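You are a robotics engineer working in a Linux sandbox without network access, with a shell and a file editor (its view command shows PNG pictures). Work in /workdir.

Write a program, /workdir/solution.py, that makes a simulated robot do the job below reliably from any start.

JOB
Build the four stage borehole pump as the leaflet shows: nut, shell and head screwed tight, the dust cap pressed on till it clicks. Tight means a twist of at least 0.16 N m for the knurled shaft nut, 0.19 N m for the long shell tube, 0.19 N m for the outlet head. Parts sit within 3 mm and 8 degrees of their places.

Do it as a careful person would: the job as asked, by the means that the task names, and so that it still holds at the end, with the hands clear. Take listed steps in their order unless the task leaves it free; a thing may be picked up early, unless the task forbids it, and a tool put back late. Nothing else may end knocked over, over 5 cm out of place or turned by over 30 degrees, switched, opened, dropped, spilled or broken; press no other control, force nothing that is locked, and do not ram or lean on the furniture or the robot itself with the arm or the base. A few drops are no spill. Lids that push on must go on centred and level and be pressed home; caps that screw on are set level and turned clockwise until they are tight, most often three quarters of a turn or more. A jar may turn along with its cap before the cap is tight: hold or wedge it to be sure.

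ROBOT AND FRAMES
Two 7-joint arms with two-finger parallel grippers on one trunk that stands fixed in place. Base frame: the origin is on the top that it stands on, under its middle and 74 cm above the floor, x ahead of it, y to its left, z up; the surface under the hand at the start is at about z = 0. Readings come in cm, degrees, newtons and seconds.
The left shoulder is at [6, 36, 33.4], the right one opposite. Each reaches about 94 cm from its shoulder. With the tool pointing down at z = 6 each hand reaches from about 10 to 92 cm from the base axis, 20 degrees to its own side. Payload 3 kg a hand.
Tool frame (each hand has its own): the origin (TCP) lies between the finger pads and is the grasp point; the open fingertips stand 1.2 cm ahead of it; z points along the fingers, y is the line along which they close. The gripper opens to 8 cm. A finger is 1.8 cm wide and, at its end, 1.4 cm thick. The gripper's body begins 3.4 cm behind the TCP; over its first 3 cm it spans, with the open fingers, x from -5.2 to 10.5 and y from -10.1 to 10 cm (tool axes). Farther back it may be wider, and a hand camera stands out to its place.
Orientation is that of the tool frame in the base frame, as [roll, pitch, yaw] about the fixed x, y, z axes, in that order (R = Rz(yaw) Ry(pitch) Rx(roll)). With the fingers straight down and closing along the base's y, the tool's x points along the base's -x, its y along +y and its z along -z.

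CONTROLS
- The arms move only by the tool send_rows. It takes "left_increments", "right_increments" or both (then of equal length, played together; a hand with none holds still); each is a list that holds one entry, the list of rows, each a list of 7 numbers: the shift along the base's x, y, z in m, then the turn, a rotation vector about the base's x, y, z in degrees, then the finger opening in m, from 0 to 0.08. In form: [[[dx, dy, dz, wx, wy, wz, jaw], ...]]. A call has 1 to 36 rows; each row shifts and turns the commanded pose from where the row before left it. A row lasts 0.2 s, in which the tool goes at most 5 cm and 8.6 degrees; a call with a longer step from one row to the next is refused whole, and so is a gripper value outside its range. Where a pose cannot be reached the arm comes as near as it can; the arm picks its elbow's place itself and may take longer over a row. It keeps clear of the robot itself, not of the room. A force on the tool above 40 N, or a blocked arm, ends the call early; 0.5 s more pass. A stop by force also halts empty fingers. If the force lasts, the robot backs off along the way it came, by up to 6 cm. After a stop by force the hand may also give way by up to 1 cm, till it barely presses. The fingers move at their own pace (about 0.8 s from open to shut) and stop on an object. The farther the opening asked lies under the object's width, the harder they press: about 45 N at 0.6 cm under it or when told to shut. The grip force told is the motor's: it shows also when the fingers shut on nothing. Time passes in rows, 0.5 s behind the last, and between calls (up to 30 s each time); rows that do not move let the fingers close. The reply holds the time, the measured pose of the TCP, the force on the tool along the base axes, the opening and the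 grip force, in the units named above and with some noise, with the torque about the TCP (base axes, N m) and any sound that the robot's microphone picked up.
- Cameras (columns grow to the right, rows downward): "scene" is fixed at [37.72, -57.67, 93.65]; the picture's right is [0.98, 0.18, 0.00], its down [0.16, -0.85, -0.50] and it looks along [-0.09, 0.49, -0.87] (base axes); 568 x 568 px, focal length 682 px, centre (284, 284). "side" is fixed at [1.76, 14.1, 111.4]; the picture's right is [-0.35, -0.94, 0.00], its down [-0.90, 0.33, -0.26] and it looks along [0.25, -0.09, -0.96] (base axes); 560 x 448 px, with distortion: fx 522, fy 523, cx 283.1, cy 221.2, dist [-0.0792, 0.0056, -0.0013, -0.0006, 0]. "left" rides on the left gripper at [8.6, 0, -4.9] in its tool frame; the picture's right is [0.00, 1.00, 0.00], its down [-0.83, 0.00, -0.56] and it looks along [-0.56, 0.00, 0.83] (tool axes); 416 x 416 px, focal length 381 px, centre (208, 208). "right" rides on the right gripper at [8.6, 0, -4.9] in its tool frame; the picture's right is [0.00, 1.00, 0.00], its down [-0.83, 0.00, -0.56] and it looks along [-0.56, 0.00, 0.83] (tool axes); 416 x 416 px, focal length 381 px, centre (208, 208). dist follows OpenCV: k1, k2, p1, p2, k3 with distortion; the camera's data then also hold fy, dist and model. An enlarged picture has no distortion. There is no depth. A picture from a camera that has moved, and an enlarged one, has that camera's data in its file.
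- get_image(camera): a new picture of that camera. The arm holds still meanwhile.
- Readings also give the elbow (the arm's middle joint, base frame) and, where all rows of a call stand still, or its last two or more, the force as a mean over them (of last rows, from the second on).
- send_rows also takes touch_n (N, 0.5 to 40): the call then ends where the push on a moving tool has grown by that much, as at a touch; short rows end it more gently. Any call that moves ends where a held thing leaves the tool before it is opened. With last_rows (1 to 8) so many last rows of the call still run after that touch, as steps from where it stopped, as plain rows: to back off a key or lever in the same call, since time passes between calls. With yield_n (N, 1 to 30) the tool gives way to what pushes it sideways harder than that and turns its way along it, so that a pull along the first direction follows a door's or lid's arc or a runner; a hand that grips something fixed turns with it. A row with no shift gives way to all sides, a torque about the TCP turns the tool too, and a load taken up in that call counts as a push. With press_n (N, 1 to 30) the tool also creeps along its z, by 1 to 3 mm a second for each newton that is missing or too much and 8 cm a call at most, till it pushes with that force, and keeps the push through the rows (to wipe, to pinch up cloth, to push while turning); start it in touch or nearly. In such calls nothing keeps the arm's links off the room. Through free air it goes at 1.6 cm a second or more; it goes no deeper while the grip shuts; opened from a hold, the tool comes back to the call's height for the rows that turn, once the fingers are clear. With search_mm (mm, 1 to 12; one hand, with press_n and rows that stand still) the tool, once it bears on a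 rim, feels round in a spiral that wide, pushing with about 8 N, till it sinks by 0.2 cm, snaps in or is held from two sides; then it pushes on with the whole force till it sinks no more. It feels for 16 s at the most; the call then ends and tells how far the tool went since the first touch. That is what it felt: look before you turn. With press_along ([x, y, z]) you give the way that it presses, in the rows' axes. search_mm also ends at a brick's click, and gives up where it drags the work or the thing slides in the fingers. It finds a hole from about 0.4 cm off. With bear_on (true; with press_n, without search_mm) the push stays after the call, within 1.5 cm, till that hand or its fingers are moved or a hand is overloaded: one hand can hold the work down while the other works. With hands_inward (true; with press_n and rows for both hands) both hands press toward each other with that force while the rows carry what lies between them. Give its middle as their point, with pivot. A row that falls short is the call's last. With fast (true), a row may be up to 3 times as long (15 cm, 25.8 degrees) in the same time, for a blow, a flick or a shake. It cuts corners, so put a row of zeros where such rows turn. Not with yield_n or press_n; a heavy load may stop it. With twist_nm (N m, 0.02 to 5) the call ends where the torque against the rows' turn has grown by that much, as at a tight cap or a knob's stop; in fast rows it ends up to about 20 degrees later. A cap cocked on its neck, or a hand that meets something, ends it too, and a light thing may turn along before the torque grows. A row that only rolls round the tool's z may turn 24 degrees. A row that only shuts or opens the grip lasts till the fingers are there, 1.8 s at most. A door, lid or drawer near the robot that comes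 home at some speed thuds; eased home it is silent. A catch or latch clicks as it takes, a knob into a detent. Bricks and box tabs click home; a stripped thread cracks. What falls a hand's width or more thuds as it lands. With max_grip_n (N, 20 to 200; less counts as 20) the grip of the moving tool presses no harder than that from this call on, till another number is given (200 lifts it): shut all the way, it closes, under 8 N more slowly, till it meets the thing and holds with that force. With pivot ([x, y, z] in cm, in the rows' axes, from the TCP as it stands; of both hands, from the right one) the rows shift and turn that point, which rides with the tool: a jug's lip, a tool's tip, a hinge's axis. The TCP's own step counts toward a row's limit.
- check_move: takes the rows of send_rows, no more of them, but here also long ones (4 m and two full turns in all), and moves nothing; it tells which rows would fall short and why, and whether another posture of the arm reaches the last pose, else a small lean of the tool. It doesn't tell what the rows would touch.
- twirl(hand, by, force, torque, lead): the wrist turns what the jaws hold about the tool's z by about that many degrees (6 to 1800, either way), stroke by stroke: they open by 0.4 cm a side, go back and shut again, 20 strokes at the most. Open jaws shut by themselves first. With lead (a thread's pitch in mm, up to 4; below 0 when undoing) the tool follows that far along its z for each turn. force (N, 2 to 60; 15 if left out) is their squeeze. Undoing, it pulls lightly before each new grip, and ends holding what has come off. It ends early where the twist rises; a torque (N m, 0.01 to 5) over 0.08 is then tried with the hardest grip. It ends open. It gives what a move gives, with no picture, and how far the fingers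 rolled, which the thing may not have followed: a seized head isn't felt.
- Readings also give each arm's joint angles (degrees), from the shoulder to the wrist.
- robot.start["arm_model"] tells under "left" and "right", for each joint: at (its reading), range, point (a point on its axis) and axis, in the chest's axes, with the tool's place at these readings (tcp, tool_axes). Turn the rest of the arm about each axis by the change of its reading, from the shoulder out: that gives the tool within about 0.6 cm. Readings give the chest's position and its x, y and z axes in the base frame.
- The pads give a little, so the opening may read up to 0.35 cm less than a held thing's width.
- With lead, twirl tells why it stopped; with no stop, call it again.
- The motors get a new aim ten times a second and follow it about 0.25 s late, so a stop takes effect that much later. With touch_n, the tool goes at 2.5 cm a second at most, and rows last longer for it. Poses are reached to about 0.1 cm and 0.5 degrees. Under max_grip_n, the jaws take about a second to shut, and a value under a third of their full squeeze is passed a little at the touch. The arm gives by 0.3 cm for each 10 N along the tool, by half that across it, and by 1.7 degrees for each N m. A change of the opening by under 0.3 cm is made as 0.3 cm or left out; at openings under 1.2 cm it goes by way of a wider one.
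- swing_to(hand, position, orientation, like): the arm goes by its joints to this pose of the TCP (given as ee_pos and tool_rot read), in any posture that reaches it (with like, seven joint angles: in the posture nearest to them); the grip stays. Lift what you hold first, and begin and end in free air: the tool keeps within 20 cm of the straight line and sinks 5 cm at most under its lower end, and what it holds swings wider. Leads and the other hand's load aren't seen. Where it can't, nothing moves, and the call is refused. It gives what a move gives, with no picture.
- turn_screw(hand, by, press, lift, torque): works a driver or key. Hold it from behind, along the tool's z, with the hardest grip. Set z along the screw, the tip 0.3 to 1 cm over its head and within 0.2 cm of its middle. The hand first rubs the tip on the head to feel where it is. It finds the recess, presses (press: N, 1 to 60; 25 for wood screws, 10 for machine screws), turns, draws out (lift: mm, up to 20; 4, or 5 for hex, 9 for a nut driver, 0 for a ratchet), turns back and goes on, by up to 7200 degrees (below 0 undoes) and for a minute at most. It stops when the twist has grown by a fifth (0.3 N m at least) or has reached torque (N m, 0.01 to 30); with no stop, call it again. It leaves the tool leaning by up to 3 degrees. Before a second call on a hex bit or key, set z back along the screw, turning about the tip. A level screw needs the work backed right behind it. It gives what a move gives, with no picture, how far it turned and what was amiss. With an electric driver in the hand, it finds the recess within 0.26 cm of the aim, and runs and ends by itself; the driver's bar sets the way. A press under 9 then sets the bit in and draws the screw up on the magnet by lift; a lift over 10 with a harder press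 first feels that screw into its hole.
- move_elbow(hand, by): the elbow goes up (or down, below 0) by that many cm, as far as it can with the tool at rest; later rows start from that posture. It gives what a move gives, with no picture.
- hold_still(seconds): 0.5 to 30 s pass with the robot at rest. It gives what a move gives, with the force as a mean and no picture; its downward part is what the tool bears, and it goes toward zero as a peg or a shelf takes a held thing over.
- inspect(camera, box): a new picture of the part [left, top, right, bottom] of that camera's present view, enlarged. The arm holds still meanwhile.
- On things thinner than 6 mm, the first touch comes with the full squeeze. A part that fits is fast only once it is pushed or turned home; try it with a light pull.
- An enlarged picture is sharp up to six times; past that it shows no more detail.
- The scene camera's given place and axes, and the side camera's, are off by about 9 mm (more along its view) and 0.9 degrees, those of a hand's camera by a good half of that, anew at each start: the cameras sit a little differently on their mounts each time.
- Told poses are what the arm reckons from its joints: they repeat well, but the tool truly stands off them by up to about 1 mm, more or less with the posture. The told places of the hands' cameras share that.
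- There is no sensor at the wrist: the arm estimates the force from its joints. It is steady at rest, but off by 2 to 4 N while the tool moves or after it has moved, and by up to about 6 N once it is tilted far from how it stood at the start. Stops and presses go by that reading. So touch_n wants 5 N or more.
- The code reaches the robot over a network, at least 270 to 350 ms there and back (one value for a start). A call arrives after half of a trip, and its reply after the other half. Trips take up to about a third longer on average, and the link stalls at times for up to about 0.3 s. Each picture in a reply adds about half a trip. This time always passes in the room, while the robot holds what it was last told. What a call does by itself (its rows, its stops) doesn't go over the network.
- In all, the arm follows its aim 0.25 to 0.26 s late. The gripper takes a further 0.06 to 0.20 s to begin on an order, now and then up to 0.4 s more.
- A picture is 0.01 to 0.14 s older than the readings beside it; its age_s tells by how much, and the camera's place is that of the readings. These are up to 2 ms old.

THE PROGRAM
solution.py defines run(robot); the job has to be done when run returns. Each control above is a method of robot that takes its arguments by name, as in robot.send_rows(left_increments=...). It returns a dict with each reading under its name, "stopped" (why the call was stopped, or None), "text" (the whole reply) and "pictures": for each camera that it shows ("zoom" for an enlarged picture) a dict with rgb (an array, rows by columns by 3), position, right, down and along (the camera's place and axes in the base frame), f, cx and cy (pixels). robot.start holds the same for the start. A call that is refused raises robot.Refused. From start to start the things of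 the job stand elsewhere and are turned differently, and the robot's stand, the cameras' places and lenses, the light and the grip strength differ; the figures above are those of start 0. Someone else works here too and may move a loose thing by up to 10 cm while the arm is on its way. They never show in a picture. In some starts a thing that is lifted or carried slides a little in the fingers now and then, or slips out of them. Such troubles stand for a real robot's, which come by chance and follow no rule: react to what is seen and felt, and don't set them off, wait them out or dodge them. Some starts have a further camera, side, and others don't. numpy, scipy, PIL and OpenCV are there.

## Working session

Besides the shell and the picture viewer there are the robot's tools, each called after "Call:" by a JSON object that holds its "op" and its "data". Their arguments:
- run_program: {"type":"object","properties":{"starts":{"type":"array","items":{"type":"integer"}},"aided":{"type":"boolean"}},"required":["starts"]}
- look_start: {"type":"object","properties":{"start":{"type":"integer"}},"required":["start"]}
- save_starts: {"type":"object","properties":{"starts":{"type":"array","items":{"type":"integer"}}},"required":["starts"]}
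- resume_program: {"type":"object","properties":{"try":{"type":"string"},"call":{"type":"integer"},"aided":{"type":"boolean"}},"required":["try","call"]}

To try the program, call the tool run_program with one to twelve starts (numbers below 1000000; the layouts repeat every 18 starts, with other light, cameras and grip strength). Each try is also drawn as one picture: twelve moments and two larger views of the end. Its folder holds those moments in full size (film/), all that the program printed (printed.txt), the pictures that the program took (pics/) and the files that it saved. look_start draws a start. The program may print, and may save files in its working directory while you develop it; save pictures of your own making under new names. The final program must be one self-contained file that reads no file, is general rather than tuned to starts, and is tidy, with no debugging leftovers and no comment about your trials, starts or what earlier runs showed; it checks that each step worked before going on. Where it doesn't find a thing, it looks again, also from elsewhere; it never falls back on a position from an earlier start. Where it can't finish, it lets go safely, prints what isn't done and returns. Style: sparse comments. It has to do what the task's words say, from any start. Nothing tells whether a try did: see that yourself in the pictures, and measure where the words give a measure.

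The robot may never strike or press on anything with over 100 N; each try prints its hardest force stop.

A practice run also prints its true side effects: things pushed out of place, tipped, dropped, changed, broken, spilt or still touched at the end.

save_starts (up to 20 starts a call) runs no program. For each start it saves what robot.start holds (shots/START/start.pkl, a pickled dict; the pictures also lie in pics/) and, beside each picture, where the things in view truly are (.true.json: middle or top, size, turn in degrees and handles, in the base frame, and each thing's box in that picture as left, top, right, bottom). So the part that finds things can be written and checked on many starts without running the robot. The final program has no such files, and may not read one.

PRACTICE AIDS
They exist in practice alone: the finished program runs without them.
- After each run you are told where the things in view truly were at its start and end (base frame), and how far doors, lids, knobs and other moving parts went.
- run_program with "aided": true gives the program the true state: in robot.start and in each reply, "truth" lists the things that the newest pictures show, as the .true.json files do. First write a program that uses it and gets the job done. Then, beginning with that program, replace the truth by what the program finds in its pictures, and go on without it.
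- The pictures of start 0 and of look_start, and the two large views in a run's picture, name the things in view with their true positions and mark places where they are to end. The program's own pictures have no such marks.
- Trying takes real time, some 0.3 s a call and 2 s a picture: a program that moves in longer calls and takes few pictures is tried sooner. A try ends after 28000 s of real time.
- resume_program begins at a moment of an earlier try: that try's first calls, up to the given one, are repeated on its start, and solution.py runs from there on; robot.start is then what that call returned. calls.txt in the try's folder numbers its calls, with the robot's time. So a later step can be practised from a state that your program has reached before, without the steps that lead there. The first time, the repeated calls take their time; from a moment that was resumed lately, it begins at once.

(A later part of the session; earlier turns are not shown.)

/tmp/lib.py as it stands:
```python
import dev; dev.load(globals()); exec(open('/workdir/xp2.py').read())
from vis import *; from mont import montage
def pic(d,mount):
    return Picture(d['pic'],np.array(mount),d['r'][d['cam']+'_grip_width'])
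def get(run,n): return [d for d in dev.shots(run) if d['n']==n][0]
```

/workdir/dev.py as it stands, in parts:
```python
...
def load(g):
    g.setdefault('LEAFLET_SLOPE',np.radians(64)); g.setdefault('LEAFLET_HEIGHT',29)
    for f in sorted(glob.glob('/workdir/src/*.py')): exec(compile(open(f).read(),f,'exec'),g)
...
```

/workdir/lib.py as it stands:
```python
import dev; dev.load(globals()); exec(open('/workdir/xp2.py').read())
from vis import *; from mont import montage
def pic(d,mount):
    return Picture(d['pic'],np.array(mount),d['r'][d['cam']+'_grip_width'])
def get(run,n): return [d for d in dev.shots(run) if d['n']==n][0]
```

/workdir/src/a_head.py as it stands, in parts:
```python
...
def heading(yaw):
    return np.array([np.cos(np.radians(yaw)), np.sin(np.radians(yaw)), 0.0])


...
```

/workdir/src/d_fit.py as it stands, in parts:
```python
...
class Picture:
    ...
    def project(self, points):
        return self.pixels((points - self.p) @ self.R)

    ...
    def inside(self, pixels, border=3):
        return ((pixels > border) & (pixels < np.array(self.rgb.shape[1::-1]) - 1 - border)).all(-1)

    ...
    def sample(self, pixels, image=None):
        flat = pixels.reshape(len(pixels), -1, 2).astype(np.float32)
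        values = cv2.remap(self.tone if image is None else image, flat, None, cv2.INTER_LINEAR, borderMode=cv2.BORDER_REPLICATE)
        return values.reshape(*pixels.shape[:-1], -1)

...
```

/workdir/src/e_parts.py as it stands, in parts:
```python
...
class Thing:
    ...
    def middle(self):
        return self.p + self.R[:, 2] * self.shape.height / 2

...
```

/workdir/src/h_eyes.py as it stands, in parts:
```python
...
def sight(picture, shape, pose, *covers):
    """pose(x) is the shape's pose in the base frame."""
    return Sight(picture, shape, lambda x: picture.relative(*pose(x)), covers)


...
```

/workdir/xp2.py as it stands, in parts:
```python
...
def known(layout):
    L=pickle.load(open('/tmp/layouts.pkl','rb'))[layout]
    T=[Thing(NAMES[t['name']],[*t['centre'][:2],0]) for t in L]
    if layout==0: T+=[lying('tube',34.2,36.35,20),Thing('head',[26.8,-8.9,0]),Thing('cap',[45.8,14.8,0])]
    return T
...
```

View /workdir/v/a.png

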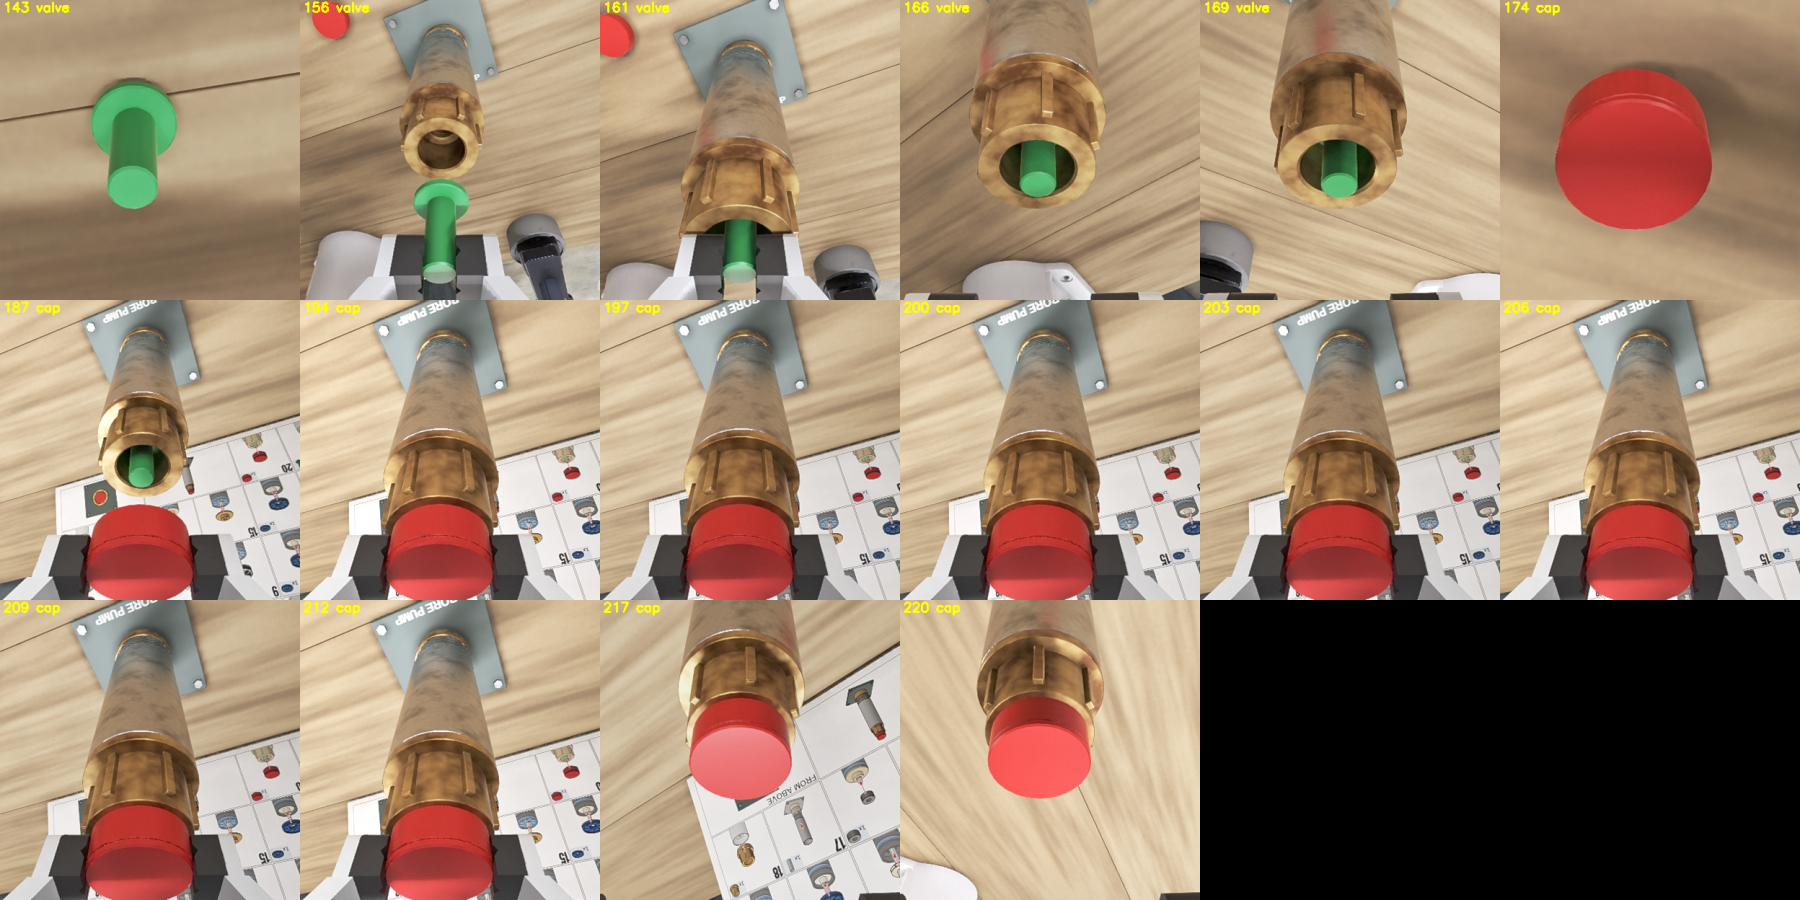

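```bash
cd /workdir; cat >> lib.py <<'E'
import glob
def survey(i):
    r=f'015_start{i}' if i<6 else f'029_start{i}'
    S=[pickle.load(open(f,'rb')) for f in sorted(glob.glob(f'/workdir/runs/{r}/my/0*.pkl'))]
    return [pic(d,np.zeros(6)) for d in S]
E
cp lib.py /tmp/lib.py; cp /tmp/layouts.pkl /tmp/cal.pkl keep/; cat > /tmp/t.py <<'E'
exec(open('/tmp/lib.py').read())
FACE={'sleeve':(2.6,2.79),'bowl':(1.6,.5),'impeller':(1.35,.6),'diffuser':(1.6,.75),'bearing':(1.7,.5),'nut':(.85,1.2),'valve':(.3,4.19),'cap':(1,2.07),'head':(1.8,4.2)}
D={}
for i in range(14):
    P=survey(i)
    for t in known(i):
        if t.kind=='tube': continue
        for p in P:
            if not p.inside(p.project(t.middle()),35): continue
            import io,contextlib
            e=sight(p,t.shape,lambda x:(x[:3],np.eye(3)))
            x,s=fit([e],t.p,[1,1,.03],(.4,.25,.15,.08))
            r,z=FACE[t.kind]
            c=np.median(p.sample(p.project(np.array([x+r*heading(a)+z*UP for a in range(0,360,15)]))),0)
            w=np.median(p.tone.reshape(-1,3),0)
            D.setdefault(t.kind,[]).append([s,*np.log(c[[0,2]]/c[1]),np.log(c[1]/w[1]),*np.log(w[[0,2]]/w[1]),np.linalg.norm((x-t.p)[:2])])
for k,v in D.items():
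    v=np.array(v); g=v[v[:,0]>.3]; print(k,len(v),len(g)); print(np.percentile(g,[0,5,50,95,100],axis=0).round(2))
E
time python3 - < /tmp/t.py
```

```text
sleeve 22 21
[[ 0.43 -0.02 -0.17 -0.49  0.09 -0.3   0.19]
 [ 0.53  0.02 -0.15 -0.44  0.09 -0.28  0.21]
 [ 0.58  0.07 -0.08 -0.14  0.16 -0.24  0.53]
 [ 0.71  0.12 -0.02  0.33  0.2  -0.19  0.75]
 [ 0.75  0.13  0.    0.35  0.2  -0.18  0.93]]
bowl 116 113
[[ 0.33 -0.07 -0.07 -1.37  0.1  -0.29  0.04]
 [ 0.39 -0.05 -0.02 -1.29  0.12 -0.28  0.15]
 [ 0.54 -0.01  0.03 -0.98  0.16 -0.24  0.47]
 [ 0.64  0.02  0.06 -0.16  0.18 -0.19  0.96]
 [ 0.75  0.09  0.08  0.14  0.2  -0.17  1.09]]
impeller 108 90
[[ 0.3  -0.04 -0.17  0.25  0.09 -0.31  0.07]
 [ 0.34 -0.01 -0.15  0.36  0.11 -0.3   0.12]
 [ 0.52  0.02 -0.07  0.45  0.16 -0.25  0.42]
 [ 0.65  0.05 -0.    0.61  0.18 -0.2   0.72]
 [ 0.73  0.07 -0.    0.66  0.2  -0.18  0.97]]
diffuser 98 92
[[ 0.36 -0.61  0.12 -0.56  0.09 -0.3   0.05]
 [ 0.4  -0.57  0.19 -0.36  0.11 -0.29  0.16]
 [ 0.5  -0.48  0.43 -0.11  0.16 -0.24  0.47]
 [ 0.59 -0.2   0.51  0.32  0.19 -0.2   0.89]
 [ 0.63 -0.13  0.52  0.39  0.2  -0.18  0.97]]
bearing 25 23
[[ 0.34  0.04 -0.5  -0.48  0.09 -0.3   0.06]
 [ 0.35  0.04 -0.48 -0.45  0.1  -0.29  0.08]
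 [ 0.64  0.2  -0.4   0.15  0.14 -0.24  0.44]
 [ 0.71  0.32 -0.23  0.58  0.19 -0.2   0.67]
 [ 0.72  0.33 -0.23  0.59  0.2  -0.19  0.87]]
valve 24 22
[[ 0.45 -0.82 -0.6   0.12  0.09 -0.31  0.08]
 [ 0.57 -0.8  -0.58  0.14  0.1  -0.29  0.24]
 [ 0.66 -0.62 -0.43  0.26  0.15 -0.24  0.46]
 [ 0.73 -0.22 -0.18  0.44  0.2  -0.2   0.73]
 [ 0.74 -0.17 -0.13  0.55  0.2  -0.19  0.76]]
nut 26 19
[[ 0.36 -0.03 -0.06 -0.49  0.11 -0.29  0.15]
 [ 0.38 -0.02 -0.06 -0.29  0.12 -0.28  0.18]
 [ 0.65  0.01 -0.01  0.4   0.16 -0.24  0.4 ]
 [ 0.81  0.06  0.02  0.66  0.2  -0.2   0.68]
 [ 0.88  0.06  0.03  0.83  0.2  -0.19  0.72]]
head 2 2
[[ 0.6   0.1  -0.46 -0.05  0.16 -0.27  0.33]
 [ 0.6   0.11 -0.46 -0.03  0.16 -0.27  0.34]
 [ 0.64  0.18 -0.39  0.13  0.17 -0.26  0.48]
 [ 0.68  0.26 -0.31  0.29  0.18 -0.26  0.61]
 [ 0.68  0.27 -0.31  0.31  0.18 -0.26  0.62]]
cap 1 1
[[ 0.67  0.63  0.03 -0.18  0.15 -0.22  0.72]
 [ 0.67  0.63  0.03 -0.18  0.15 -0.22  0.72]
 [ 0.67  0.63  0.03 -0.18  0.15 -0.22  0.72]
 [ 0.67  0.63  0.03 -0.18  0.15 -0.22  0.72]
 [ 0.67  0.63  0.03 -0.18  0.15 -0.22  0.72]]
real	0m9.828s
user	0m9.610s
sys	0m0.141s
```

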